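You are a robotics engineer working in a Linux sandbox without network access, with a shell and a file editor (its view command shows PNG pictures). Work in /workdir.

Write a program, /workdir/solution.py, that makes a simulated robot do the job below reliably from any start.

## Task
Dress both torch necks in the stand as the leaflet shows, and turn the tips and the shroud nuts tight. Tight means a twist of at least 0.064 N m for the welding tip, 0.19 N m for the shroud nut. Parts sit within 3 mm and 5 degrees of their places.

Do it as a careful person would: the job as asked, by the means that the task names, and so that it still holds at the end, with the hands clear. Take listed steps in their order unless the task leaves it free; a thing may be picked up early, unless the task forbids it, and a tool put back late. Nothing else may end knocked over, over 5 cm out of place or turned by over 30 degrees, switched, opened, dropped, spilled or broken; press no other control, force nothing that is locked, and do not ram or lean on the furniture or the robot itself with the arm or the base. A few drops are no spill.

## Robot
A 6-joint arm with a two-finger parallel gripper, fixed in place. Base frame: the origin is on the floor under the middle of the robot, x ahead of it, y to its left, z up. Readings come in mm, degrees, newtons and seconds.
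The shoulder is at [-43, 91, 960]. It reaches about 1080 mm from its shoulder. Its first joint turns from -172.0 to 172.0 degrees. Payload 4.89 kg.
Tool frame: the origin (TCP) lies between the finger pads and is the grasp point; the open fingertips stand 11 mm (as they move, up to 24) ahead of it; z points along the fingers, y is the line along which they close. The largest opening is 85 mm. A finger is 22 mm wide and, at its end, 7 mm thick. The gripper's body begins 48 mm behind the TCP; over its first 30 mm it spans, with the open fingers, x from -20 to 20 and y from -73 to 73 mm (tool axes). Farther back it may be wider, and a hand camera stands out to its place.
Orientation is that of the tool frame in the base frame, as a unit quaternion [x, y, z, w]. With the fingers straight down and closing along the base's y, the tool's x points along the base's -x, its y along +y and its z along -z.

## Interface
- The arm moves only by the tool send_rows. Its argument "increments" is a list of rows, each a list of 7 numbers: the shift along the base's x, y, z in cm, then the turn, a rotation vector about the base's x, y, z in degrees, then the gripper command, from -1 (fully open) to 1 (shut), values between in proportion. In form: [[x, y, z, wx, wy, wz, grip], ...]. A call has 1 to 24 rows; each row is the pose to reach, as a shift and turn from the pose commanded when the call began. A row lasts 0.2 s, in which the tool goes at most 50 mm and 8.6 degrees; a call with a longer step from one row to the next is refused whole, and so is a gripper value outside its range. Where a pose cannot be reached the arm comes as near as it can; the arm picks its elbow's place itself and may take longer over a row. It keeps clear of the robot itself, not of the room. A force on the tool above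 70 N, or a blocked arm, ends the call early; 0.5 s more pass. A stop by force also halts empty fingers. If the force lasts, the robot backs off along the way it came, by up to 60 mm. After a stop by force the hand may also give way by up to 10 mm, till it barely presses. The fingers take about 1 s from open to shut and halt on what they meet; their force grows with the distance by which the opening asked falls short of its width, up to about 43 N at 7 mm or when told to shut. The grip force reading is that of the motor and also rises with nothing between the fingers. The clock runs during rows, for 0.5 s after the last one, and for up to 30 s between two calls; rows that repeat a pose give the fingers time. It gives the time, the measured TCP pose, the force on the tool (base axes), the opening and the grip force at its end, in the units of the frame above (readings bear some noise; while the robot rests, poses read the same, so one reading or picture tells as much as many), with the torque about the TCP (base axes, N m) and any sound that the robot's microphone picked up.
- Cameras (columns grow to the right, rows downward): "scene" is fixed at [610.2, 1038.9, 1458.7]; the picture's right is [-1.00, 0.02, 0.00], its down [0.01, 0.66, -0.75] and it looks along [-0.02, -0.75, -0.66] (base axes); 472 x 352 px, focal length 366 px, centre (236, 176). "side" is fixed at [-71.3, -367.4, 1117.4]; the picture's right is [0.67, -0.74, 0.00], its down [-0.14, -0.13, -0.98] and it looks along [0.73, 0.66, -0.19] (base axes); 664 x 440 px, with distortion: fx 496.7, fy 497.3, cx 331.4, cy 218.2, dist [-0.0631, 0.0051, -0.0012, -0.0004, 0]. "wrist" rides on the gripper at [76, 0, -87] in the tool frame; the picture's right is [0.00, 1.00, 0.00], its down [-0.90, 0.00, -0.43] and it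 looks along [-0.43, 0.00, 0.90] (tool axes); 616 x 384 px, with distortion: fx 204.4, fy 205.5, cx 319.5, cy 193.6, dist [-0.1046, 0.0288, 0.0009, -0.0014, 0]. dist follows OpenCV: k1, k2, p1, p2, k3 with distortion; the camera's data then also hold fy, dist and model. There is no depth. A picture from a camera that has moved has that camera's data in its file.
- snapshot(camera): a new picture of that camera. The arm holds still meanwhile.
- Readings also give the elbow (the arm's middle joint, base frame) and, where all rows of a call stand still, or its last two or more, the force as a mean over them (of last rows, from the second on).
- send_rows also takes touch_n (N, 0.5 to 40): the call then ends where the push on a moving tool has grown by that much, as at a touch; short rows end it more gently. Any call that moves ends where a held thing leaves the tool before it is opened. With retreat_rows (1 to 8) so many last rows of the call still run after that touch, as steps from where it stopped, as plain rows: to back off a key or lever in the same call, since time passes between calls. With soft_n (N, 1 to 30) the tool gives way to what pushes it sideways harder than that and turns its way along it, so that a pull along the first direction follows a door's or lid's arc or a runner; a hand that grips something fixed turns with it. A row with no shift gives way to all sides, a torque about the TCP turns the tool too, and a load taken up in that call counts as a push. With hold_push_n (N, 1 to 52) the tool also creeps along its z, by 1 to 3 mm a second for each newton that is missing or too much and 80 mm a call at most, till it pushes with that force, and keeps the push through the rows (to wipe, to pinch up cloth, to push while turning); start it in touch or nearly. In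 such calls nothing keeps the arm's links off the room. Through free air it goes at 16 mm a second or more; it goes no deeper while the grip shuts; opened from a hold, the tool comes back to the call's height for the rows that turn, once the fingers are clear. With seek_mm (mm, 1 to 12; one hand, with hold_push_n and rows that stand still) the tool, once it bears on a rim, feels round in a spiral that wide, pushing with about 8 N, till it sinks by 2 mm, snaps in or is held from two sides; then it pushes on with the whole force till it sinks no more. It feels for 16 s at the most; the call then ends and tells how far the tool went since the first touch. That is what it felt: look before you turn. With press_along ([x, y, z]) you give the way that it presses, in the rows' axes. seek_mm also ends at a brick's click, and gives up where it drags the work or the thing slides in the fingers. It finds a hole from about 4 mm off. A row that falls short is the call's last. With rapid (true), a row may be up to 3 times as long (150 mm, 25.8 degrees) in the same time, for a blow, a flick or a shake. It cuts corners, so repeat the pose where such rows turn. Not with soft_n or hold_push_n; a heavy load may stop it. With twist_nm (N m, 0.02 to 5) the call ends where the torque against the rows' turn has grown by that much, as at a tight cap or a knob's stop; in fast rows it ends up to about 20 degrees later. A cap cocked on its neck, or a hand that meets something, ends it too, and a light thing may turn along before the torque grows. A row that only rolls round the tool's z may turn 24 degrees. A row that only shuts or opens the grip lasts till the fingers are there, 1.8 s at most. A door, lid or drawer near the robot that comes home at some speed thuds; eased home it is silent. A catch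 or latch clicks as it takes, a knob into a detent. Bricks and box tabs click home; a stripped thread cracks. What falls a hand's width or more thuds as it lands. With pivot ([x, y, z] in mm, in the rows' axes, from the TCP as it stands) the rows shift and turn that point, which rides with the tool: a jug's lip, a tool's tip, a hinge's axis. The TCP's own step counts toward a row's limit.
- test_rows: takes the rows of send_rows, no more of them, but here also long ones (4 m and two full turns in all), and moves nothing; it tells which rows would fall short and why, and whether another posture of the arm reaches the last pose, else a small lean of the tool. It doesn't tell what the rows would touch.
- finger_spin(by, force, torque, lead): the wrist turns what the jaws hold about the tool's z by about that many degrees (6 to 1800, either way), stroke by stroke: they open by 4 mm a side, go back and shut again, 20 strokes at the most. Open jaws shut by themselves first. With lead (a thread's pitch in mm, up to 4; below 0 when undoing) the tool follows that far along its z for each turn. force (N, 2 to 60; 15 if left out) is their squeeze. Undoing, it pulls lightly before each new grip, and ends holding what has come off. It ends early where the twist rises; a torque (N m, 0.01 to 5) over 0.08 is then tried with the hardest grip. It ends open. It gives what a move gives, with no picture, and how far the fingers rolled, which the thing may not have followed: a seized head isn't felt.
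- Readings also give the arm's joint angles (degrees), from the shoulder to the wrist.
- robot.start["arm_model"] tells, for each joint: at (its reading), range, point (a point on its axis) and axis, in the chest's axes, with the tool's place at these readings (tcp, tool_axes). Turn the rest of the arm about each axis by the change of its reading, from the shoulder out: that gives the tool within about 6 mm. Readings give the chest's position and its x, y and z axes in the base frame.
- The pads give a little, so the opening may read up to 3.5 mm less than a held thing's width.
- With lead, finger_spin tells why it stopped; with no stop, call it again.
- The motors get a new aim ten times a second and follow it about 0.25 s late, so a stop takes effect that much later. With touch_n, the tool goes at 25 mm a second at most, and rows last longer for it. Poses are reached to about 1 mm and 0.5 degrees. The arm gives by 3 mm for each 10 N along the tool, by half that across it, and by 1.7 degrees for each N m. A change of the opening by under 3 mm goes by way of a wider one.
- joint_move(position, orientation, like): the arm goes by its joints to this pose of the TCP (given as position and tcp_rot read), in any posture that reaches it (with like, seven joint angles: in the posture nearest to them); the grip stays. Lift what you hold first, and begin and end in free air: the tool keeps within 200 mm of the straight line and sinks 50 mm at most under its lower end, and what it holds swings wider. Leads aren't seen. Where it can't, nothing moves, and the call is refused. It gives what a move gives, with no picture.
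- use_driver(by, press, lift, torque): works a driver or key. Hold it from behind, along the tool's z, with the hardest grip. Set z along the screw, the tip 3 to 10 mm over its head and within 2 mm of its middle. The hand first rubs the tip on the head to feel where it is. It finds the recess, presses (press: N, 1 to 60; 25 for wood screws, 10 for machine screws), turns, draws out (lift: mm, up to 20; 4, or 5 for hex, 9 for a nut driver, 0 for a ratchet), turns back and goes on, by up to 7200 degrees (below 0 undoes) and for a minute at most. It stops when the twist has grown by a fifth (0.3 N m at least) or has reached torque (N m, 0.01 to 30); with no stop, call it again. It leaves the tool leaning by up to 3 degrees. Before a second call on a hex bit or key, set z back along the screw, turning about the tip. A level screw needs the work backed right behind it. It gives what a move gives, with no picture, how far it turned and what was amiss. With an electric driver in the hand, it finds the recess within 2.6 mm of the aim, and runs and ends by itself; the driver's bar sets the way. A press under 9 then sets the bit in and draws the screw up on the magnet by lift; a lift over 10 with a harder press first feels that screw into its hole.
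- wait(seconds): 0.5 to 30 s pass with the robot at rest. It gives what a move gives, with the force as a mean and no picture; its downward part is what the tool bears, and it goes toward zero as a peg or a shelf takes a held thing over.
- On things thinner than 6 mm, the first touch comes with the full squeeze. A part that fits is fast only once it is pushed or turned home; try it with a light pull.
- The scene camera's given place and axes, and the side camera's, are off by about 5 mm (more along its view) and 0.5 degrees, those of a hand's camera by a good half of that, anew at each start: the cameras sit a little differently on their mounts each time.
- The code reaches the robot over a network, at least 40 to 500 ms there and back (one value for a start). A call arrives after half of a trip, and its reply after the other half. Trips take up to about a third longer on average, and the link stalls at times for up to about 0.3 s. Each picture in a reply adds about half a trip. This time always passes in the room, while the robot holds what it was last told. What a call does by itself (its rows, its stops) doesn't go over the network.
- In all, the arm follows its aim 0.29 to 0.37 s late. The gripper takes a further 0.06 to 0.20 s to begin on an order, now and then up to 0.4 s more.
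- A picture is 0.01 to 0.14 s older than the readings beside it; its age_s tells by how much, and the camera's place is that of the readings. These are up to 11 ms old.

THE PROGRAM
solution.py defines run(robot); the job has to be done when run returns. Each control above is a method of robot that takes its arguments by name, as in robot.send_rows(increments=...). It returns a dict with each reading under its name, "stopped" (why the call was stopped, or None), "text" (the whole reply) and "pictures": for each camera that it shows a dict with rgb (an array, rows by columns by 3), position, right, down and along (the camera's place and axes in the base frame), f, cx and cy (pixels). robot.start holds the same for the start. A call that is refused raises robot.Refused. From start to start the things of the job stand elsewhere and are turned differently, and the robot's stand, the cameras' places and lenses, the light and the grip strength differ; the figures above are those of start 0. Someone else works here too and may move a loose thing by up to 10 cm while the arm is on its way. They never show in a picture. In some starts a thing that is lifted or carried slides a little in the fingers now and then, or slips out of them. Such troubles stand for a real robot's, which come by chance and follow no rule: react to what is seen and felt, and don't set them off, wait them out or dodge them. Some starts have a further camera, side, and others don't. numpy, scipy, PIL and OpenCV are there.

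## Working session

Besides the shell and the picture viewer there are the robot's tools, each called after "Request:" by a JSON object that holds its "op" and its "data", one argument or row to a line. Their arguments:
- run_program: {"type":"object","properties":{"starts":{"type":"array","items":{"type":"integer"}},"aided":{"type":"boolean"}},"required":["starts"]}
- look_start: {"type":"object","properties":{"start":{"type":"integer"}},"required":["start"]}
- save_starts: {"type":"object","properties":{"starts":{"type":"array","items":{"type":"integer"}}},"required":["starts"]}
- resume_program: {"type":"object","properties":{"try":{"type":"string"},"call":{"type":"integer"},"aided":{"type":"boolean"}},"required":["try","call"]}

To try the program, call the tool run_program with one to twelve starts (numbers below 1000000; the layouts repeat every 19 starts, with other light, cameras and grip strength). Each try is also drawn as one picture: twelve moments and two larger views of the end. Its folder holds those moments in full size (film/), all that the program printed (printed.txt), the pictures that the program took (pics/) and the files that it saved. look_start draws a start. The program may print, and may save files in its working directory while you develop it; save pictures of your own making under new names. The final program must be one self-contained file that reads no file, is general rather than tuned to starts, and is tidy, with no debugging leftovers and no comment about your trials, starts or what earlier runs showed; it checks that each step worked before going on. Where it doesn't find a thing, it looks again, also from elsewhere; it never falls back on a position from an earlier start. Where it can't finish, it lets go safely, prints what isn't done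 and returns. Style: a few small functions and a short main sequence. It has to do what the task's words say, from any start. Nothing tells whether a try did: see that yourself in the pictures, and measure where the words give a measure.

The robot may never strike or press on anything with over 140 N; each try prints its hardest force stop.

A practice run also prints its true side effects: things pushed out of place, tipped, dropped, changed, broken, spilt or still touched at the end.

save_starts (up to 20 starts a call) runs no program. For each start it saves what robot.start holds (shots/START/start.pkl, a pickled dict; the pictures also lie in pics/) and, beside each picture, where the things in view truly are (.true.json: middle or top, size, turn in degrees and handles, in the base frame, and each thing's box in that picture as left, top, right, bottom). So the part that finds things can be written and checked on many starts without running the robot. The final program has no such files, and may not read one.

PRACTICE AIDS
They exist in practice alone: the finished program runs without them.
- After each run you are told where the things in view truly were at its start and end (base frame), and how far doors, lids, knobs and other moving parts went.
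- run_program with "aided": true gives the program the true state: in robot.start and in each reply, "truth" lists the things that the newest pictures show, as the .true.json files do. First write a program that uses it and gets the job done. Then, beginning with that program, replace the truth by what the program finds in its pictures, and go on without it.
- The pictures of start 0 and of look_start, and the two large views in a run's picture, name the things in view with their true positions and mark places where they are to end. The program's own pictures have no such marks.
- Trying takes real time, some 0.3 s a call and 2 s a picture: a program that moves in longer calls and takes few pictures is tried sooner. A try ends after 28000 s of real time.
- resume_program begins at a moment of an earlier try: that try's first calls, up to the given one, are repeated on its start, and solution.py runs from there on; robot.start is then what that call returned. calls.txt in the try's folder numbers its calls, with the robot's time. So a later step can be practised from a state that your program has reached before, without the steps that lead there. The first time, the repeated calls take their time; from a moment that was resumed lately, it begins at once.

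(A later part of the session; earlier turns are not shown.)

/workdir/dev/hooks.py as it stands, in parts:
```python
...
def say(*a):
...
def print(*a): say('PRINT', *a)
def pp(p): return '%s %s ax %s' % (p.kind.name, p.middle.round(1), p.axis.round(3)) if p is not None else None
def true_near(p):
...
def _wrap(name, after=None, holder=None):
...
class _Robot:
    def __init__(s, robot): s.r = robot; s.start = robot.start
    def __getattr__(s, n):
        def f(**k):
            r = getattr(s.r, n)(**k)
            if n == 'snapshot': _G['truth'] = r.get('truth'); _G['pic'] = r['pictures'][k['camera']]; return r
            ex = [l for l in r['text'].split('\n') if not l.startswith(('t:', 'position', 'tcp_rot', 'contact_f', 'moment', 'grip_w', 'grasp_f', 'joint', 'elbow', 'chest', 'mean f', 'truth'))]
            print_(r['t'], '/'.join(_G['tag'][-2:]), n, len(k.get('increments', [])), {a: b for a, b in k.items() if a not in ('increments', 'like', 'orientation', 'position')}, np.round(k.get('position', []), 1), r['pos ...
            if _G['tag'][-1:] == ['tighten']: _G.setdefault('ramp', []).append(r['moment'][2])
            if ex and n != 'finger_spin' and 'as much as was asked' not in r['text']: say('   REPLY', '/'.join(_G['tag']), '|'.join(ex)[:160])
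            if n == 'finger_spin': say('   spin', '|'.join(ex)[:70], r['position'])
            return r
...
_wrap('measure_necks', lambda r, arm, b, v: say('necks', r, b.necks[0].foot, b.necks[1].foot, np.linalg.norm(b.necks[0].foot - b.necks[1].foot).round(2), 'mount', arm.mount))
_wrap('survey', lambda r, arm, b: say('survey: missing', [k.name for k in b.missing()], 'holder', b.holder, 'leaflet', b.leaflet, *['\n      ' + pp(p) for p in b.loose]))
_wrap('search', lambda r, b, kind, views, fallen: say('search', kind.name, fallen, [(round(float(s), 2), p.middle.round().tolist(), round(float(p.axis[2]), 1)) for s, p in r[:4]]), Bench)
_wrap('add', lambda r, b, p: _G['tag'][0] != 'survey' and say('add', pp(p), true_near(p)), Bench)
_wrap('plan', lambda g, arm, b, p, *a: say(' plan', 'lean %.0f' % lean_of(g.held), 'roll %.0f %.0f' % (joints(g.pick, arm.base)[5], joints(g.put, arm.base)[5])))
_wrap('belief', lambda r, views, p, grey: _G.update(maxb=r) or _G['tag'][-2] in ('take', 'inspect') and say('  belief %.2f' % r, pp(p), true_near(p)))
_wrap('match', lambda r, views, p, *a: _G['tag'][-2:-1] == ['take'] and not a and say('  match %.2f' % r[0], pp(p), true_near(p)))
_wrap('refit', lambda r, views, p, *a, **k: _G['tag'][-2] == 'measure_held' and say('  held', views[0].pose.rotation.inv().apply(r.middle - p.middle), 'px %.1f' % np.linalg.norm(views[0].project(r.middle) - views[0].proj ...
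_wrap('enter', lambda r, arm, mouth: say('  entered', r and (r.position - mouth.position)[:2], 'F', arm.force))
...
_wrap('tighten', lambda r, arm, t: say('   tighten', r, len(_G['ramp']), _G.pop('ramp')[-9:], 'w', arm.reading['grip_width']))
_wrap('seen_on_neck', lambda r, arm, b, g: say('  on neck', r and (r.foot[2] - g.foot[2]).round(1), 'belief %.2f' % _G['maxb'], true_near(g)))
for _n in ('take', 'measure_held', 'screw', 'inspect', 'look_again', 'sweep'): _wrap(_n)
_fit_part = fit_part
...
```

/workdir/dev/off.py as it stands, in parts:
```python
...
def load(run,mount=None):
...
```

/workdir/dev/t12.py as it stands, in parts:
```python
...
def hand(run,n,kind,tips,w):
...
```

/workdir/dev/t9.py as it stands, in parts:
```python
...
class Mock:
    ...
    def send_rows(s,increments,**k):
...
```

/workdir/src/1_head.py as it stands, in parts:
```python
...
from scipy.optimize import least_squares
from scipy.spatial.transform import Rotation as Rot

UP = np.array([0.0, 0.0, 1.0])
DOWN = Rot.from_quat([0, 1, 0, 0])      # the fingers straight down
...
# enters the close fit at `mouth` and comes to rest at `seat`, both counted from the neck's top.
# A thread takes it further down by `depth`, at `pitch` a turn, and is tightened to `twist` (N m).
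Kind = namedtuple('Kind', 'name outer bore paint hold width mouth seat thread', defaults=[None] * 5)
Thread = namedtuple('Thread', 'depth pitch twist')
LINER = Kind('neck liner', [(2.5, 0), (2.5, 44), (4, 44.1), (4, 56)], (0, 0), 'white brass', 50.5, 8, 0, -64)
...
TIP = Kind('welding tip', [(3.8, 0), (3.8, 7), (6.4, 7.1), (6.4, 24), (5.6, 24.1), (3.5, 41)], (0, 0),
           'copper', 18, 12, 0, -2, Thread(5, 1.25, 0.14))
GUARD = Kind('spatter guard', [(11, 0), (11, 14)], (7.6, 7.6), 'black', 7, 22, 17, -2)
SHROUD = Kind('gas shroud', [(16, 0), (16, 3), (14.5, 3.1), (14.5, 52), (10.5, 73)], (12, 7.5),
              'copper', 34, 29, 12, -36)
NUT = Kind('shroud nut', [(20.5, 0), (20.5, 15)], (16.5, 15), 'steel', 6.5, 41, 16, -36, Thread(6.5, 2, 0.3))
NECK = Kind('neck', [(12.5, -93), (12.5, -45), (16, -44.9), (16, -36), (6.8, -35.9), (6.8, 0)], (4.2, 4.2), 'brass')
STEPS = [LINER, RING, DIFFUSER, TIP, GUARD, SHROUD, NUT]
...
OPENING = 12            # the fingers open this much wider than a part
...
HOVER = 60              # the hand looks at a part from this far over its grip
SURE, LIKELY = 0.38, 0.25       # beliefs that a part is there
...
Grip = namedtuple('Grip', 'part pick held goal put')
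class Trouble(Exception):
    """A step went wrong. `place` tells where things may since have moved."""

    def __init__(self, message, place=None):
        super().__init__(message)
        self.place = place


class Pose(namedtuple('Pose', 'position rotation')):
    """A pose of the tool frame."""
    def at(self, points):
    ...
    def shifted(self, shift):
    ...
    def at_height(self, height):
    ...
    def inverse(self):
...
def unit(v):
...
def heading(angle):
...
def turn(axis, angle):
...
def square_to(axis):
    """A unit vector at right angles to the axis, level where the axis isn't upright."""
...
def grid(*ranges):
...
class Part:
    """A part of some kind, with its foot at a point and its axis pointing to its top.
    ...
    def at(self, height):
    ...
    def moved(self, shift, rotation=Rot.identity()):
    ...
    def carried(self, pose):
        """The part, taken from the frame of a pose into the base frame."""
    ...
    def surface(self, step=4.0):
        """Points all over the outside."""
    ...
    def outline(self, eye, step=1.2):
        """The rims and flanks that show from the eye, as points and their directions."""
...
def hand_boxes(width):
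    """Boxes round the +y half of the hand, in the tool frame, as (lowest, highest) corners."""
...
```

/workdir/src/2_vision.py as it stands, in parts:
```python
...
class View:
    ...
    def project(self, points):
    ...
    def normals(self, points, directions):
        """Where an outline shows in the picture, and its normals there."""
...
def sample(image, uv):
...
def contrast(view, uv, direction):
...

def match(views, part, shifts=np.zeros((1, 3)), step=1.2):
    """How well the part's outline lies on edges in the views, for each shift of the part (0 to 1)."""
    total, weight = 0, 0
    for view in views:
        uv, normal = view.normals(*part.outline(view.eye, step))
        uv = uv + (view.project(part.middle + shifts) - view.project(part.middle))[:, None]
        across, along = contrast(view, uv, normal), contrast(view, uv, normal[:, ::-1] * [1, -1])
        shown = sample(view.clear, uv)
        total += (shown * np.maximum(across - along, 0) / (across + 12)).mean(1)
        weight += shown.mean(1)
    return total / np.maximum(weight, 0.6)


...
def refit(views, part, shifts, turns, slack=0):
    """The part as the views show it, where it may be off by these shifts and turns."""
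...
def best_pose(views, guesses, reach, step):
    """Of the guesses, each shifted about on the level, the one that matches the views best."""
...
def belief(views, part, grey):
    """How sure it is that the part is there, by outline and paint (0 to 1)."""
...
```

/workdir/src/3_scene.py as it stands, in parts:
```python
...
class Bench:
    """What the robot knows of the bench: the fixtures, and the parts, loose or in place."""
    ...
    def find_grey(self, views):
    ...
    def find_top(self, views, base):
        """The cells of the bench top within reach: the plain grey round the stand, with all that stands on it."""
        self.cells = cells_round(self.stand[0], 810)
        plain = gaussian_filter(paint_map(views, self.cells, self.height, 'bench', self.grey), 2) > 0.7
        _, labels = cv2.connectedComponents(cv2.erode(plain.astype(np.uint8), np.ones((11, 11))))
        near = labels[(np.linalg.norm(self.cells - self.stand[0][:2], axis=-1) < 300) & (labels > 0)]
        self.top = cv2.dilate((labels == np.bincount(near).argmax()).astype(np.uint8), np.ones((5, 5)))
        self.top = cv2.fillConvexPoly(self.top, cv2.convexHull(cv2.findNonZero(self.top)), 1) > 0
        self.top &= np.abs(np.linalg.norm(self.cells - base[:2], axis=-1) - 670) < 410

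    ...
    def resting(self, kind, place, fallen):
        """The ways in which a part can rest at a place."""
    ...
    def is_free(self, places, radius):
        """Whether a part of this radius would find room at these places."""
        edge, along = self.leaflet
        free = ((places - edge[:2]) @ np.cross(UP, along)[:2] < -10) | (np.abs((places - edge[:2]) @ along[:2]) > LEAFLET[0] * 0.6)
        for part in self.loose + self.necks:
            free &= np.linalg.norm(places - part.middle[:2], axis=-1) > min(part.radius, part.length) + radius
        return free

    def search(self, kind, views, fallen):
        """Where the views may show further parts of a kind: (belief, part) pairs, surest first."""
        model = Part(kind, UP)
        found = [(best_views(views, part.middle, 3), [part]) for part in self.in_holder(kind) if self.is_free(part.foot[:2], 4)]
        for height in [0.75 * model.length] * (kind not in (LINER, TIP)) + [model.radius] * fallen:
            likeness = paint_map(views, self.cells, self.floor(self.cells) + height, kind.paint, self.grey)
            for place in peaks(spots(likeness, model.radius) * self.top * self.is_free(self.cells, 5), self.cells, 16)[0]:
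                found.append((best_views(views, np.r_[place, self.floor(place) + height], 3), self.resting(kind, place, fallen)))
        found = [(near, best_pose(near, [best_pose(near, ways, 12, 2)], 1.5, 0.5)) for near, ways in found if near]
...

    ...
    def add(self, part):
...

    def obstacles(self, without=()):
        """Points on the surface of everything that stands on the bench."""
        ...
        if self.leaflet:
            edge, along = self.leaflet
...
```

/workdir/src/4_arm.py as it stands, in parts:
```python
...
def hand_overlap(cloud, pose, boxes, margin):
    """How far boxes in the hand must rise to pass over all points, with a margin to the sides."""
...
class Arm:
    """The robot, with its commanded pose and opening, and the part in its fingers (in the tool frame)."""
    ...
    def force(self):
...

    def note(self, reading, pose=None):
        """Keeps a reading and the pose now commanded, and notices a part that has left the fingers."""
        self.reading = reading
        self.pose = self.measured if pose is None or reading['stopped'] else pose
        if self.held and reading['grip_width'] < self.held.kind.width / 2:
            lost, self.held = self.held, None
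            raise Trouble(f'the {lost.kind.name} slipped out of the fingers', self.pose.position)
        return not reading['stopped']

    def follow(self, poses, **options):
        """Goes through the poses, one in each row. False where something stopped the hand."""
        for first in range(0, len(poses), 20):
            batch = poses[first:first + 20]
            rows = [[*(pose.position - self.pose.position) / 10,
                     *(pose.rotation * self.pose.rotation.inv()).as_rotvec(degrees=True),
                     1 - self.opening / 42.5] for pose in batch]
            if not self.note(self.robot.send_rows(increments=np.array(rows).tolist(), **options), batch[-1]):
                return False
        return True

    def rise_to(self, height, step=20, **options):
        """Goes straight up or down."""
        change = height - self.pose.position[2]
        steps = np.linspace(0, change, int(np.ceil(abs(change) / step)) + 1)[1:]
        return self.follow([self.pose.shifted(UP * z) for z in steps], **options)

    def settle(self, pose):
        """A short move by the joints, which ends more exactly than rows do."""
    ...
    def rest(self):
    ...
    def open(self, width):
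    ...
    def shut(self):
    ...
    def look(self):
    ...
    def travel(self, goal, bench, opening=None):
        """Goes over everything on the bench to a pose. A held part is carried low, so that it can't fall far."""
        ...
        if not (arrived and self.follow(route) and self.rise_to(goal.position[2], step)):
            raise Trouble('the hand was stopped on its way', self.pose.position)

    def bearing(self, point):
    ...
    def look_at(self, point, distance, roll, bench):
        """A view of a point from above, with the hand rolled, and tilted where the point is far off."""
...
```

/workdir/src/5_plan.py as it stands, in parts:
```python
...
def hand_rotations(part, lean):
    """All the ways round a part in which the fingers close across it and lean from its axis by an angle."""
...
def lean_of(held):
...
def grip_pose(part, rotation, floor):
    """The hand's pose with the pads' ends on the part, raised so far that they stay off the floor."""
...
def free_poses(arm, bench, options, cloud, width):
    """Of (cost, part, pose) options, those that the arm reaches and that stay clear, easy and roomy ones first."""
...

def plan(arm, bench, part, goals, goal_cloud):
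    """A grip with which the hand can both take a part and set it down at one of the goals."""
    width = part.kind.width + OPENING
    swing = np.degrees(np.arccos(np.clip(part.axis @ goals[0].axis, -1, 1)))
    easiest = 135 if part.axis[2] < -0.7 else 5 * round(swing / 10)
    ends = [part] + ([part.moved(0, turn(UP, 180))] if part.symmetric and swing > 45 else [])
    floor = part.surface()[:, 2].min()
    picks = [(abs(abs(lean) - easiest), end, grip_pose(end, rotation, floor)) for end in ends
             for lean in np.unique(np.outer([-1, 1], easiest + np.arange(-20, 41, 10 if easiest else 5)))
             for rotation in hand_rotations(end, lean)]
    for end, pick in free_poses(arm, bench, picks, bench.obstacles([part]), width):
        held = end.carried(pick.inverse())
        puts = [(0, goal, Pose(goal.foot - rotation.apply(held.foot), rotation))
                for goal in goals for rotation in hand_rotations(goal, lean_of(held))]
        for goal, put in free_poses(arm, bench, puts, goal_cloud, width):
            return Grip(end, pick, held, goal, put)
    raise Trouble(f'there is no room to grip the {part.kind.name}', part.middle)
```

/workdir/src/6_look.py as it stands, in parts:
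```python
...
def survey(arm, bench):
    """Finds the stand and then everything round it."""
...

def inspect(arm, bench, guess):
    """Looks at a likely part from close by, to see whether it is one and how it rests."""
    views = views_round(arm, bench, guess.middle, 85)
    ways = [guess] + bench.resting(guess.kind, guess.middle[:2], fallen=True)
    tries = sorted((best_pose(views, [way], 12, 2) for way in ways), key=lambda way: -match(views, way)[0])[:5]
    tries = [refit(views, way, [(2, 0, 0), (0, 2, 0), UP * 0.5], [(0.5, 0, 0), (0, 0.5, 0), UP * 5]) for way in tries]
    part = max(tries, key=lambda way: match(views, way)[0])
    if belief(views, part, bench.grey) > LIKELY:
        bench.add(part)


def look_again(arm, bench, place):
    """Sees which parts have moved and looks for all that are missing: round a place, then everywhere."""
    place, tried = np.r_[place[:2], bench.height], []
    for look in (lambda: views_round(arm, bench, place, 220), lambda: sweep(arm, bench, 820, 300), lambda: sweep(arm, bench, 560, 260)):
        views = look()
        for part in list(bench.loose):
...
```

```bash
cd /workdir && python3 - <<'E'
p='src/1_head.py'; s=open(p).read()
s=s.replace('''    """A step went wrong. `place` tells where things may since have moved."""

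    def __init__(self, message, place=None):
        super().__init__(message)
        self.place = place
''','''    """A step went wrong."""
''')
s=s.replace("'copper', 34, 29, 12, -36)","'copper', 44, 29, 12, -36)")
s=s.replace("Thread(5, 1.25, 0.14)","Thread(5, 1.25, 0.064)").replace("Thread(6.5, 2, 0.3)","Thread(6.5, 2, 0.19)")
s=s.replace("at `pitch` a turn, and is tightened to `twist` (N m).","at `pitch` a turn, and is tight from `twist` (N m) on.")
open(p,'w').write(s)

p='src/2_vision.py'; s=open(p).read()
s=s.replace('''def match(views, part, shifts=np.zeros((1, 3)), step=1.2):
    """How well the part's outline lies on edges in the views, for each shift of the part (0 to 1)."""
    total, weight = 0, 0
    for view in views:
        uv, normal = view.normals(*part.outline(view.eye, step))
        uv = uv + (view.project(part.middle + shifts) - view.project(part.middle))[:, None]
        across, along = contrast(view, uv, normal), contrast(view, uv, normal[:, ::-1] * [1, -1])
        shown = sample(view.clear, uv)
''','''def match(views, part, shifts=np.zeros((1, 3)), step=1.2, way=None):
    """How well the part's outline lies on edges in the views, for each shift of the part (0 to 1).

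    Given a `way`, only those edges count that would show a shift in that direction.
    """
    total, weight = 0, 0
    for view in views:
        uv, normal = view.normals(*part.outline(view.eye, step))
        middle = view.project(part.middle)
        uv = uv + (view.project(part.middle + shifts) - middle)[:, None]
        across, along = contrast(view, uv, normal), contrast(view, uv, normal[:, ::-1] * [1, -1])
        telling = np.ones(1) if way is None else (normal @ (view.project(part.middle + way) - middle)) ** 2
        shown = sample(view.clear, uv) * telling / telling.mean()
''')
open(p,'w').write(s)

p='src/3_scene.py'; s=open(p).read()
s=s.replace("@ np.cross(UP, along)[:2] < -10) |","@ np.cross(UP, along)[:2] < 3) |")
s=s.replace('''        self.top = cv2.dilate((labels == np.bincount(near).argmax()).astype(np.uint8), np.ones((5, 5)))
        self.top = cv2.fillConvexPoly(self.top, cv2.convexHull(cv2.findNonZero(self.top)), 1) > 0
''','''        top = (labels == np.bincount(near).argmax()).astype(np.uint8)
        self.top = cv2.fillConvexPoly(top, cv2.convexHull(cv2.findNonZero(top)), 1) > 0
''')
s=s.replace('''    def search(self, kind''','''    def open_place(self, part):
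        """A place near a part, in front of the stand, with as much room round it as can be had."""
        middle, along = self.stand
        places = middle[:2] + grid(np.arange(-250, 251, 20), np.arange(-260, -100, 20)) @ np.array([along, np.cross(UP, along)])[:, :2]
        room = KDTree(self.obstacles([part])[:, :2]).query(places)[0]
        return places[np.argmax(np.minimum(room, 110) - np.linalg.norm(places - part.middle[:2], axis=1) / 10)]

    def search(self, kind''')
open(p,'w').write(s)
p='src/1_head.py'; s=open(p).read()
s=s.replace("from scipy.spatial.transform","from scipy.spatial import KDTree\nfrom scipy.spatial.transform")
open(p,'w').write(s)

p='src/4_arm.py'; s=open(p).read()
a=s.index("    def note(self"); b=s.index("    def rise_to(self")
s=s[:a]+'''    def note(self, reading, pose=None):
        """Keeps a reading and the pose now commanded, and notices a part that slips in the fingers."""
        change = reading['grip_width'] - self.reading['grip_width']
        self.reading = reading
        self.pose = self.measured if pose is None or reading['stopped'] else pose
        if self.held and (abs(change) > 2.2 or reading['grip_width'] < 3):
            slipping, self.held = self.held, self.held.moved(self.pose.rotation.inv().apply(UP * -30))
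            if reading['grip_width'] < 3:
                self.open(slipping.kind.width + OPENING)
            raise Trouble(f'the {slipping.kind.name} slipped')
        return not reading['stopped']

    def follow(self, poses, **options):
        """Goes through the poses, one in each row. False where something stopped the hand."""
        size = 6 if self.held else 20
        for first in range(0, len(poses), size):
            batch = poses[first:first + size]
            rows = [[*(pose.position - self.pose.position) / 10,
                     *(pose.rotation * self.pose.rotation.inv()).as_rotvec(degrees=True),
                     1 - self.opening / 42.5] for pose in batch]
            if not self.note(self.robot.send_rows(increments=np.array(rows).tolist(), **options), batch[-1]):
                return False
        return True

'''+s[b:]
s=s.replace("raise Trouble('the hand was stopped on its way', self.pose.position)","raise Trouble('the hand was stopped on its way')")
open(p,'w').write(s)

p='src/5_plan.py'; s=open(p).read()
a=s.index("def plan(")
s=s[:a]+'''def plan(arm, bench, part, goals, goal_cloud):
    """A grip with which the hand can both take a part and set it down at one of the goals, or None."""
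    width = part.kind.width + OPENING
    easiest = 45 * round(np.degrees(np.arccos(np.clip([part.axis[2], goals[0].axis[2]], -1, 1))).sum() / 90)
    ends = [part] + ([part.moved(0, turn(UP, 180))] if part.symmetric and easiest else [])
    floor = part.surface()[:, 2].min()
    picks = [(abs(abs(lean) - easiest), end, grip_pose(end, rotation, floor)) for end in ends
             for lean in np.unique(np.outer([-1, 1], easiest + np.arange(-20, 41, 10 if easiest else 5)))
             for rotation in hand_rotations(end, lean)]
    for end, pick in free_poses(arm, bench, picks, bench.obstacles([part]), width):
        held = end.carried(pick.inverse())
        puts = [(0, goal, Pose(goal.foot - rotation.apply(held.foot), rotation))
                for goal in goals for rotation in hand_rotations(goal, lean_of(held))]
        for goal, put in free_poses(arm, bench, puts, goal_cloud, width):
            return Grip(end, pick, held, goal, put)
    return None


'''
open(p,'w').write(s)

p='src/6_look.py'; s=open(p).read()
a=s.index("def inspect("); b=s.index("def look_again(")
s=s[:a]+'''def inspect(arm, bench, guess):
    """Looks at a likely part from close by, to see whether it is one and how it rests."""
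    views = views_round(arm, bench, guess.middle, 85)
    best = lambda ways, count: sorted(ways, key=lambda way: -match(views, way)[0])[:count]
    ways = [guess] + bench.resting(guess.kind, guess.middle[:2], fallen=True)
    ways = best([best_pose(views, [way], 12, 2) for way in ways], 4)
    lying = [way.moved(0, turn(UP, angle)) for way in ways[:2] for angle in (0, 180) if abs(way.axis[2]) < 0.5]
    propped = [way.moved(UP * (way.length * abs(angle) / 115 - drop), turn(square_to(way.axis), angle))
               for way in lying for angle in (-14, -7, 0, 7, 14) for drop in {0, bench.floor(way.middle[:2]) - bench.height}]
    ways += best([best_pose(views, [way], 4, 1) for way in propped], 4)
    part = best([refit(views, way, np.diag([2, 2, 1.5]), np.diag([3, 3, 5])) for way in ways], 1)[0]
    if belief(views, part, bench.grey) > LIKELY:
        bench.add(part.moved(0, turn(heading(0), 180)) if part.symmetric and part.axis[2] < -0.7 else part)


'''+s[b:]
open(p,'w').write(s)
E
cat > src/7_steps.py <<'E'
# ---------------------------------------------------------------- handling a part

def reach_down(arm, bench, pose, opening=None):
    """Comes down on a pose from above, gently. False where the hand meets something."""
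    hover = pose.shifted(UP * HOVER)
    if (hover.rotation * arm.pose.rotation.inv()).magnitude() > 0.1 or np.linalg.norm(hover.position - arm.pose.position) > 15:
        arm.travel(hover, bench, opening)
    arm.settle(hover)
    if not arm.rise_to(pose.position[2] + 3, step=5, touch_n=6):
        return False
    arm.settle(pose)
    return True


def let_go(arm, kind):
    arm.open(kind.width + OPENING)
    arm.rise_to(arm.pose.position[2] + HOVER, step=8)


def take(arm, bench, part, goals, goal_cloud):
    """Looks at a part from close by and grips it. None where no grip leads to a goal."""
    kind, grip = part.kind, plan(arm, bench, part, goals, goal_cloud)
    if not grip:
        return None
    arm.travel(grip.pick.shifted(UP * HOVER), bench, kind.width + OPENING)
    views = [arm.look()]
    bench.loose.remove(part)
    part = refit(views, best_pose(views, [part], 9, 1), [(2, 0, 0), (0, 2, 0)], [UP * 3])
    if (match(views, part)[0] < 0.3) if part.sunk > 0 else (belief(views, part, bench.grey) < 0.1):
        raise Trouble(f'the {kind.name} is no longer where it was')
    bench.loose.append(part)
    grip = plan(arm, bench, part, goals, goal_cloud)
    if not grip:
        raise Trouble(f'there is no room to grip the {kind.name}')
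    gripped = reach_down(arm, bench, grip.pick) and abs(arm.shut() - kind.width) < 3
    bench.loose.remove(part)
    if not gripped:
        let_go(arm, kind)
        raise Trouble(f'the fingers missed the {kind.name}')
    arm.held = grip.held
    return grip


def lay_out(arm, bench, part):
    """Moves a part that is hemmed in or upside down into the open, upright or with its top toward the robot."""
    place = bench.open_place(part)
    goals = bench.resting(part.kind, place, fallen=part.axis[2] < 0.7)
    if part.axis[2] < 0.7:
        goals = [goal for goal in goals if abs(goal.axis[:2] @ unit(arm.base[:2] - place) - 0.75) < 0.25]
    grip = take(arm, bench, part, goals, bench.obstacles([part]))
    if not grip:
        raise Trouble(f'there is no room to grip the {part.kind.name}')
    reach_down(arm, bench, grip.put.shifted(UP))
    let_go(arm, part.kind)
    inspect(arm, bench, grip.goal)


def measure_held(arm):
    """Sees whether the part has slid down in the fingers."""
    view = arm.look()
    view.clear = view.frame
    part, slides = arm.held.carried(view.pose), np.arange(-2, 9.1, 0.5)
    scores = np.array([match([view], part.moved(-UP * slide), step=0.8, way=UP)[0] for slide in slides])
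    if scores.max() > 1.1 * scores[slides < 1.5].max():
        arm.held = part.moved(-UP * (slides[scores.argmax()] + 0.5)).carried(view.pose.inverse())


def enter(arm, mouth):
    """Feels the held part's foot into or over the mouth, and gives the hand's pose just above it.

    `mouth` is the hand's pose at which the foot should be right at the mouth.
    """
    ahead = mouth.rotation.apply([0, 1, 0])
    for x, y in ((0, 0), (1, 0), (-1, 0), (0, 0.8), (0, -0.8), (2, 0), (-2, 0), (3, 0), (-3, 0)):
        over = mouth.shifted(1.3 * (x * np.cross(ahead, UP) + y * ahead) + UP * 3)
        arm.settle(over)
        arm.settle(over.shifted(UP * -6))
        arm.rest()
        if arm.force[2] < 5.5:
            return over
        arm.settle(over)
    raise Trouble(f"the {arm.held.kind.name} doesn't go onto the neck")


def insert(arm, bench, neck, grip):
    """Carries the held part over the neck and lowers it as far as the hand has room."""
    kind, stack = grip.held.kind, bench.stack_surface(neck)
    seat = neck.at(kind.seat)
    over = grip.put.shifted(UP * (stack[:, 2].max() + 12 - seat[2]))
    arm.travel(over, bench)
    arm.settle(over)
    measure_held(arm)
    put = Pose(seat - over.rotation.apply(arm.held.foot), over.rotation)
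    depth = put.position[2] + max(hand_overlap(stack, put, hand_boxes(kind.width), 1.5) + 1.2, -0.5)
    line = enter(arm, put.shifted(UP * (kind.mouth - kind.seat)))
    for _ in range(3):
        if arm.pose.position[2] < depth + 1.5 or arm.rise_to(depth, step=3, touch_n=8) or arm.pose.position[2] < depth + 4:
            return
        arm.settle(line.at_height(arm.pose.position[2]))
    raise Trouble(f"the {kind.name} doesn't go down on the neck")


def tighten(arm, twist):
    """Turns the gripped part on in small steps. True once the wrist reads safely more than the twist."""
    moments = [0] * 10
    for _ in range(32):
        arm.follow([Pose(arm.pose.position, turn(UP, -2.5) * arm.pose.rotation)])
        moments.append(arm.reading['moment'][2])
        if np.mean(moments[-2:]) > twist + 0.1 or np.mean(moments[-10:]) > twist + 0.02:
            return True
    return False


def screw(arm, bench, neck, kind):
    """Runs a threaded part down and turns it tight."""
    thread, stack = kind.thread, bench.stack_surface(neck)
    rotation = turn(UP, arm.bearing(neck.foot) + 120) * DOWN
    poses = [grip_pose(Part(kind, neck.at(kind.seat - down)), rotation, 0) for down in (0, thread.depth)]
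    start, end = (pose.shifted(UP * max(hand_overlap(stack, pose, hand_boxes(kind.width), 1.5) + 1.2, 0)) for pose in poses)
    if not (arm.held and abs(lean_of(arm.held)) < 2):
        if arm.held:
            let_go(arm, kind)
        reach_down(arm, bench, start, kind.width + OPENING)
    lead = thread.pitch * (start.position[2] - end.position[2]) / thread.depth
    arm.held, options = None, {'lead': lead} if lead > 0.5 else {}
    for _ in range(6):
        arm.note(arm.robot.finger_spin(by=900, force=15, torque=max(0.075, 0.85 * thread.twist), **options))
        stopped, options = arm.reading['stopped'], {}
        arm.open(kind.width + OPENING)
        arm.settle(end)
        if abs(arm.shut() - kind.width) > 3:
            break
        if stopped and tighten(arm, thread.twist):
            return let_go(arm, kind)
    let_go(arm, kind)
    raise Trouble(f"the {kind.name} doesn't come tight")


# ---------------------------------------------------------------- the job

def is_on_neck(view, bench, neck, kind):
    """Whether the view shows a part of this kind on the neck. A liner doesn't show there."""
    heights = kind.seat + np.arange(-1 - (kind.thread.depth if kind.thread else 0), 1.1)
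    sure = max(belief([view], Part(kind, neck.at(height)), bench.grey) for height in heights)
    return kind is not LINER and sure > (0.07 if kind is NUT else 0.2)


def fetch(arm, bench, kind, neck):
    """Takes a part of a kind, after moving it into the open if need be, and sets it on the neck."""
    goal = Part(kind, neck.at(kind.seat))
    for _ in range(3):
        parts = sorted((part for part in bench.loose if part.kind is kind), key=lambda part: np.linalg.norm(part.middle - goal.middle))
        for part in parts:
            grip = take(arm, bench, part, [goal], bench.obstacles(bench.stack(neck)))
            if grip:
                try:
                    return insert(arm, bench, neck, grip)
                except Trouble:
                    if arm.held:
                        reach_down(arm, bench, grip.pick.shifted(UP))
                        let_go(arm, kind)
                    raise
        if parts:
            lay_out(arm, bench, parts[0])
    raise Trouble(f'no {kind.name} is at hand')


def fit_part(arm, bench, kind, neck):
    """Fits one part and checks it. After a mishap it looks about and tries again."""
    mishap = None
    for _ in range(8):
        try:
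            if mishap is None:
                fetch(arm, bench, kind, neck)
            elif not is_on_neck(arm.look_at(neck.foot, 70, 100, bench), bench, neck, kind):
                look_again(arm, bench, mishap)
                fetch(arm, bench, kind, neck)
            if kind.thread:
                screw(arm, bench, neck, kind)
            elif arm.held:
                let_go(arm, kind)
                if kind is not LINER and not is_on_neck(arm.look(), bench, neck, kind):
                    raise Trouble(f"the {kind.name} doesn't show on the neck")
            return bench.placed.append(Part(kind, neck.at(kind.seat - (kind.thread.depth if kind.thread else 0))))
        except (Trouble, arm.robot.Refused) as trouble:
            print(f'Trying again: {trouble}.')
            mishap = arm.pose.position
    raise Trouble(f'the {kind.name} could not be fitted')


def run(robot):
    arm, bench = Arm(robot), Bench()
    survey(arm, bench)
    for kind in STEPS:
        for neck in bench.necks:
            fit_part(arm, bench, kind, neck)
    arm.rise_to(arm.pose.position[2] + 40)


E
python3 - <<'E'
p='/workdir/src/3_scene.py'; s=open(p).read()
s=s.replace('''    def obstacles(self''','''    def stack_surface(self, neck):
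        return np.vstack([part.surface(2) for part in self.stack(neck)])

    def obstacles(self''')
open(p,'w').write(s)
p='/workdir/dev/hooks.py'; s=open(p).read()
a=s.index("_wrap('seen_on_neck'"); b=s.index("\n",a)
s=s[:a]+"_wrap('is_on_neck', lambda r, *a: say('  on neck', r))"+s[b:]
a=s.index("_wrap('refit'"); b=s.index("\n",a)
s=s[:a]+'''_mh = measure_held
def measure_held(arm):
    h = arm.held; _mh(arm); say('  held', (arm.held.foot - h.foot).round(1), true_near(h.carried(arm.measured)))'''+s[b:]
s=s.replace("_wrap('plan', lambda g, arm, b, p, *a: say(' plan',","_wrap('plan', lambda g, arm, b, p, *a: say(' plan NONE', pp(p)) if g is None else say(' plan',")
s=s.replace("_wrap('add', lambda r, b, p: _G['tag'][0] != 'survey' and say('add', pp(p), true_near(p)), Bench)","_wrap('add', lambda r, b, p: _G['tag'][0] != 'survey' and say('add', p in b.loose, pp(p), true_near(p)), Bench)")
s=s.replace("'look_again', 'sweep')","'look_again', 'sweep', 'lay_out')")
s=s.replace("def __init__(s, robot): s.r = robot; s.start = robot.start","def __init__(s, robot): s.r = robot; s.start = robot.start; s.Refused = robot.Refused")
s=s.replace("*['\\n      ' + pp(p) for p in b.loose]","")
s=s.replace("if n == 'snapshot': _G['truth'] = r.get('truth')","if n == 'snapshot': _G['truth'] = r.get('truth')")
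s=s.replace("_wrap('search', lambda r, b, kind, views, fallen: say(","_wrap('search', lambda r, b, kind, views, fallen: fallen and say(")
open(p,'w').write(s)
E
cat > dev/drop.py <<'E'
# dev only: lets go of the part somewhere on its way, to practise the recovery
import random as _r
_rng = _r.Random(); _follow = Arm.follow; _take = take
def take(arm, *a):
    g = _take(arm, *a)
    if g:
        _G.setdefault('dropped', []); job = (_G['job'][0], round(_G['job'][1][1]))
        _G['fuse'] = None
        if job not in _G['dropped'] and _rng.random() < DROP_P: _G['fuse'] = _rng.randint(1, DROP_N); _G['dropped'].append(job)
    return g
def follow(s, poses, **o):
    if s.held and _G.get('fuse') and _G['tag'][-1:] == ['travel']:
        if _G['fuse'] <= len(poses):
            k = _G['fuse']; _G['fuse'] = None; h = s.held
            _follow(s, poses[:max(k - 3, 0)]); s.held = None; s.opening = h.kind.width + 10
            _follow(s, poses[max(k - 3, 0):k + 2]); say('DEV DROP', h.kind.name, s.pose.position)
            s.open(h.kind.width + OPENING); raise Trouble('dev drop')
        _G['fuse'] -= len(poses)
    return _follow(s, poses, **o)
Arm.follow = follow
DROP_P, DROP_N = 0.5, 26
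E
./build.sh dev/hooks.py dev/drop.py
cat > dev/t23.py <<'E'
exec(open('/workdir/dev/off.py').read())
V=load('018_start44'); views=[v for v in V if 'inspect' in v.tag][:3]
b=Bench(); b.find_grey(V[:7]); b.necks=[Part(NECK,[720,310,876]),Part(NECK,[720,190,876])]; b.leaflet=(np.array([896,259,740.]),heading(-91))
def views_round(*a): return views
import time; t=time.time()
inspect(None,b,[w for w in b.resting(LINER,np.array([771,244.]),True)][18]); p=b.loose[0]; print(p.middle,p.axis,match(views,p),time.time()-t, b.open_place(p))
E
OMP_NUM_THREADS=1 python3 dev/t23.py
```

```text
1204 solution.py
[784.3  243.38 750.89] [ 0.96 -0.06 -0.26] [0.56] 5.536301374435425 [560. 240.]
```

```bash
cd /workdir; ls; wc -l src/*; cat build.sh; cat src/1_head.py
```

```text
__pycache__
build.sh
dev
pics
runs
shots
solution.py
src
start0
  176 src/1_head.py
  236 src/2_vision.py
  162 src/3_scene.py
  174 src/4_arm.py
   54 src/5_plan.py
  107 src/6_look.py
  199 src/7_steps.py
 1108 total
#!/bin/bash
# build.sh [extra files]: final = no args
cd /workdir; cat src/[1-9]_*.py "$@" > solution.py; python3 -m py_compile solution.py && wc -l solution.py
"""Dress both torch necks in the stand, step by step as the leaflet shows.

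The hand camera finds the stand, the tip holder, the leaflet and the parts. Each part is
measured again from close by, carried over, measured in the fingers and lowered onto its
neck. Tips and nuts are then turned tight. Lengths are in mm and angles in degrees.
"""
from collections import namedtuple

import cv2
import numpy as np
from scipy.ndimage import gaussian_filter, maximum_filter
from scipy.optimize import least_squares
from scipy.spatial import KDTree
from scipy.spatial.transform import Rotation as Rot

UP = np.array([0.0, 0.0, 1.0])
DOWN = Rot.from_quat([0, 1, 0, 0])      # the fingers straight down
UPPER_ARM, FOREARM, WRIST_OFFSET, WRIST_LENGTH, TOOL_LENGTH, ARM_RADIUS = 425, 392, 134, 100, 242, 48

# A turned part: its outer profile as (radius, height) from the foot up, the radius of its bore
# at foot and top, and its paint. It is gripped `width` wide at the height `hold`. Its foot
# enters the close fit at `mouth` and comes to rest at `seat`, both counted from the neck's top.
# A thread takes it further down by `depth`, at `pitch` a turn, and is tight from `twist` (N m) on.
Kind = namedtuple('Kind', 'name outer bore paint hold width mouth seat thread', defaults=[None] * 5)
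Thread = namedtuple('Thread', 'depth pitch twist')
LINER = Kind('neck liner', [(2.5, 0), (2.5, 44), (4, 44.1), (4, 56)], (0, 0), 'white brass', 50.5, 8, 0, -64)
RING = Kind('insulator ring', [(11, 0), (11, 14)], (7.6, 7.6), 'red', 7, 22, 0, -36)
DIFFUSER = Kind('gas diffuser', [(11, 0), (11, 20)], (7.6, 7.6), 'white', 9, 22, 0, -22)
TIP = Kind('welding tip', [(3.8, 0), (3.8, 7), (6.4, 7.1), (6.4, 24), (5.6, 24.1), (3.5, 41)], (0, 0),
           'copper', 18, 12, 0, -2, Thread(5, 1.25, 0.064))
GUARD = Kind('spatter guard', [(11, 0), (11, 14)], (7.6, 7.6), 'black', 7, 22, 17, -2)
SHROUD = Kind('gas shroud', [(16, 0), (16, 3), (14.5, 3.1), (14.5, 52), (10.5, 73)], (12, 7.5),
              'copper', 44, 29, 12, -36)
NUT = Kind('shroud nut', [(20.5, 0), (20.5, 15)], (16.5, 15), 'steel', 6.5, 41, 16, -36, Thread(6.5, 2, 0.19))
NECK = Kind('neck', [(12.5, -93), (12.5, -45), (16, -44.9), (16, -36), (6.8, -35.9), (6.8, 0)], (4.2, 4.2), 'brass')
STEPS = [LINER, RING, DIFFUSER, TIP, GUARD, SHROUD, NUT]

BENCH_HEIGHT = 740      # nominal; measured anew from the necks
NECK_HEIGHT, NECK_SPACING = 136, 120
PLATE, BLOCK, HOLDER = (230, 94, 8), (50, 50, 43), (180, 44, 48)     # length, width, height
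HOLDER_PITCH = 45
LEAFLET = (420, 193, 265)                                            # width, lean, height
OPENING = 12            # the fingers open this much wider than a part
HEADROOM = 95           # over the bench; no loose part stands higher
HOVER = 60              # the hand looks at a part from this far over its grip
SURE, LIKELY = 0.38, 0.25       # beliefs that a part is there
CELL = 3                # of the maps made from the pictures


# A way to move a part: where it lies, the hand's pose there, the part in the tool frame, and the same at the goal.
Grip = namedtuple('Grip', 'part pick held goal put')


class Trouble(Exception):
    """A step went wrong."""


class Pose(namedtuple('Pose', 'position rotation')):
    """A pose of the tool frame."""

    def at(self, points):
        return self.position + self.rotation.apply(points)

    def shifted(self, shift):
        return Pose(self.position + shift, self.rotation)

    def at_height(self, height):
        return Pose(np.r_[self.position[:2], height], self.rotation)

    def inverse(self):
        return Pose(-self.rotation.inv().apply(self.position), self.rotation.inv())


def unit(v):
    v = np.asarray(v, float)
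    return v / np.maximum(np.linalg.norm(v, axis=-1, keepdims=True), 1e-9)


def heading(angle):
    return np.array([np.cos(np.radians(angle)), np.sin(np.radians(angle)), 0.0])


def turn(axis, angle):
    return Rot.from_rotvec(np.asarray(axis, float) * angle, degrees=True)


def square_to(axis):
    """A unit vector at right angles to the axis, level where the axis isn't upright."""
    return unit(np.cross(UP, axis) if abs(axis[2]) < 0.99 else np.cross(axis, [1.0, 0.0, 0.0]))


def grid(*ranges):
    return np.stack(np.meshgrid(*ranges, indexing='ij'), -1).reshape(-1, len(ranges))


class Part:
    """A part of some kind, with its foot at a point and its axis pointing to its top.

    `across` is the normal of its spanner flats, where known. It stands `sunk` deep in a hole.
    """

    def __init__(self, kind, foot, axis=UP, across=None, sunk=-np.inf):
        self.kind, self.foot, self.axis, self.across, self.sunk = kind, np.array(foot, float), unit(axis), across, sunk
        self.length = kind.outer[-1][1]
        self.radius = max(r for r, _ in kind.outer)
        self.middle = self.at(self.length / 2)
        self.symmetric = kind.bore[0] == kind.bore[1] > 0

    def at(self, height):
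        return self.foot + self.axis * height

    def moved(self, shift, rotation=Rot.identity()):
        foot = self.middle + rotation.apply(self.foot - self.middle) + shift
        return Part(self.kind, foot, rotation.apply(self.axis), self.across, self.sunk)

    def carried(self, pose):
        """The part, taken from the frame of a pose into the base frame."""
        return Part(self.kind, pose.at(self.foot), pose.rotation.apply(self.axis))

    def surface(self, step=4.0):
        """Points all over the outside."""
        r, z = np.array(self.kind.outer, float).T
        heights = np.union1d(z, np.arange(z[0], z[-1], step))
        u = square_to(self.axis)
        a = np.linspace(0, 2 * np.pi, int(6.3 * self.radius / step) + 4, endpoint=False)[:, None]
        circle = np.cos(a) * u + np.sin(a) * np.cross(self.axis, u)
        return np.vstack([self.at(h) + np.interp(h, z, r) * circle for h in heights[heights >= self.sunk]])

    def outline(self, eye, step=1.2):
        """The rims and flanks that show from the eye, as points and their directions."""
        r, z = np.array(self.kind.outer, float).T
        e = eye - self.foot
        u = unit(e - (e @ self.axis) * self.axis + 1e-6)
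        frame = np.array([u, np.cross(self.axis, u), self.axis])
        e = frame @ e
        bends = np.r_[1, np.abs(np.diff(np.arctan2(np.diff(r), np.diff(z)))), 1]
        rims = list(zip(r[bends > 0.5], z[bends > 0.5])) + [(b, h) for b, h in zip(self.kind.bore, z[[0, -1]]) if b]
        lines = []
        for radius, height in rims:
            a = np.linspace(0, 2 * np.pi, int(np.clip(6.3 * radius / step, 12, 60)), endpoint=False)
            out = np.c_[np.cos(a), np.sin(a), 0 * a]
            lines.append([radius * out + UP * height, np.cross(UP, out)])
        for r0, z0, r1, z1 in zip(r, z, r[1:], z[1:]):
            c = (r0 + (r1 - r0) / (z1 - z0) * (e[2] - z0)) / max(e[0], 1e-3)
            if z1 - z0 > 4 and abs(c) < 0.97:
                t = np.linspace(0.1, 0.9, max(3, int((z1 - z0) * e[0] / np.linalg.norm(e) / step)))[:, None]
                for side in np.array([[c, s * np.sqrt(1 - c * c), 0] for s in (-1, 1)]):
                    start, end = side * r0 + UP * z0, side * r1 + UP * z1
                    lines.append([start + t * (end - start), unit(end - start) + 0 * t])
        points, directions = np.concatenate(lines, axis=1)
        rays = points[:, None] + unit(e - points)[:, None] * np.arange(1.0, 90)[:, None]
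        off, height = np.hypot(rays[..., 0], rays[..., 1]), rays[..., 2]
        hidden = (off < np.interp(height, z, r, 0, 0) - 0.15) & (off > np.interp(height, z[[0, -1]], self.kind.bore))
        shown = ~hidden.any(1) & (points[:, 2] >= self.sunk)
        return self.foot + points[shown] @ frame, directions[shown] @ frame


def fingertip(width):
    """How far the fingertips stand ahead of the TCP at this opening."""
    return np.sqrt(57.15 ** 2 - (width / 2 - 5.7) ** 2) - 33.1


def hand_boxes(width):
    """Boxes round the +y half of the hand, in the tool frame, as (lowest, highest) corners."""
    y, z = width / 2, fingertip(width)
    return np.array([
        [(-11, y, z - 7), (11, y + 8, z)],                    # fingertip
        [(-11, y, z - 38), (11, y + 15, z - 7)],              # pad
        [(-20, y, z - 54), (20, y + 30, z - 36)],             # knuckle
        [(-20, y, -50), (20, min(y + 45, 73), z - 52)],       # links
        [(-21, 0, -100), (21, 73, -48)],                      # palm
        [(-42, 0, -290), (42, 42, -78)],                      # body and wrist
        [(-58, 0, -122), (100, 20, -76)],                     # camera and bracket
    ], float)
```

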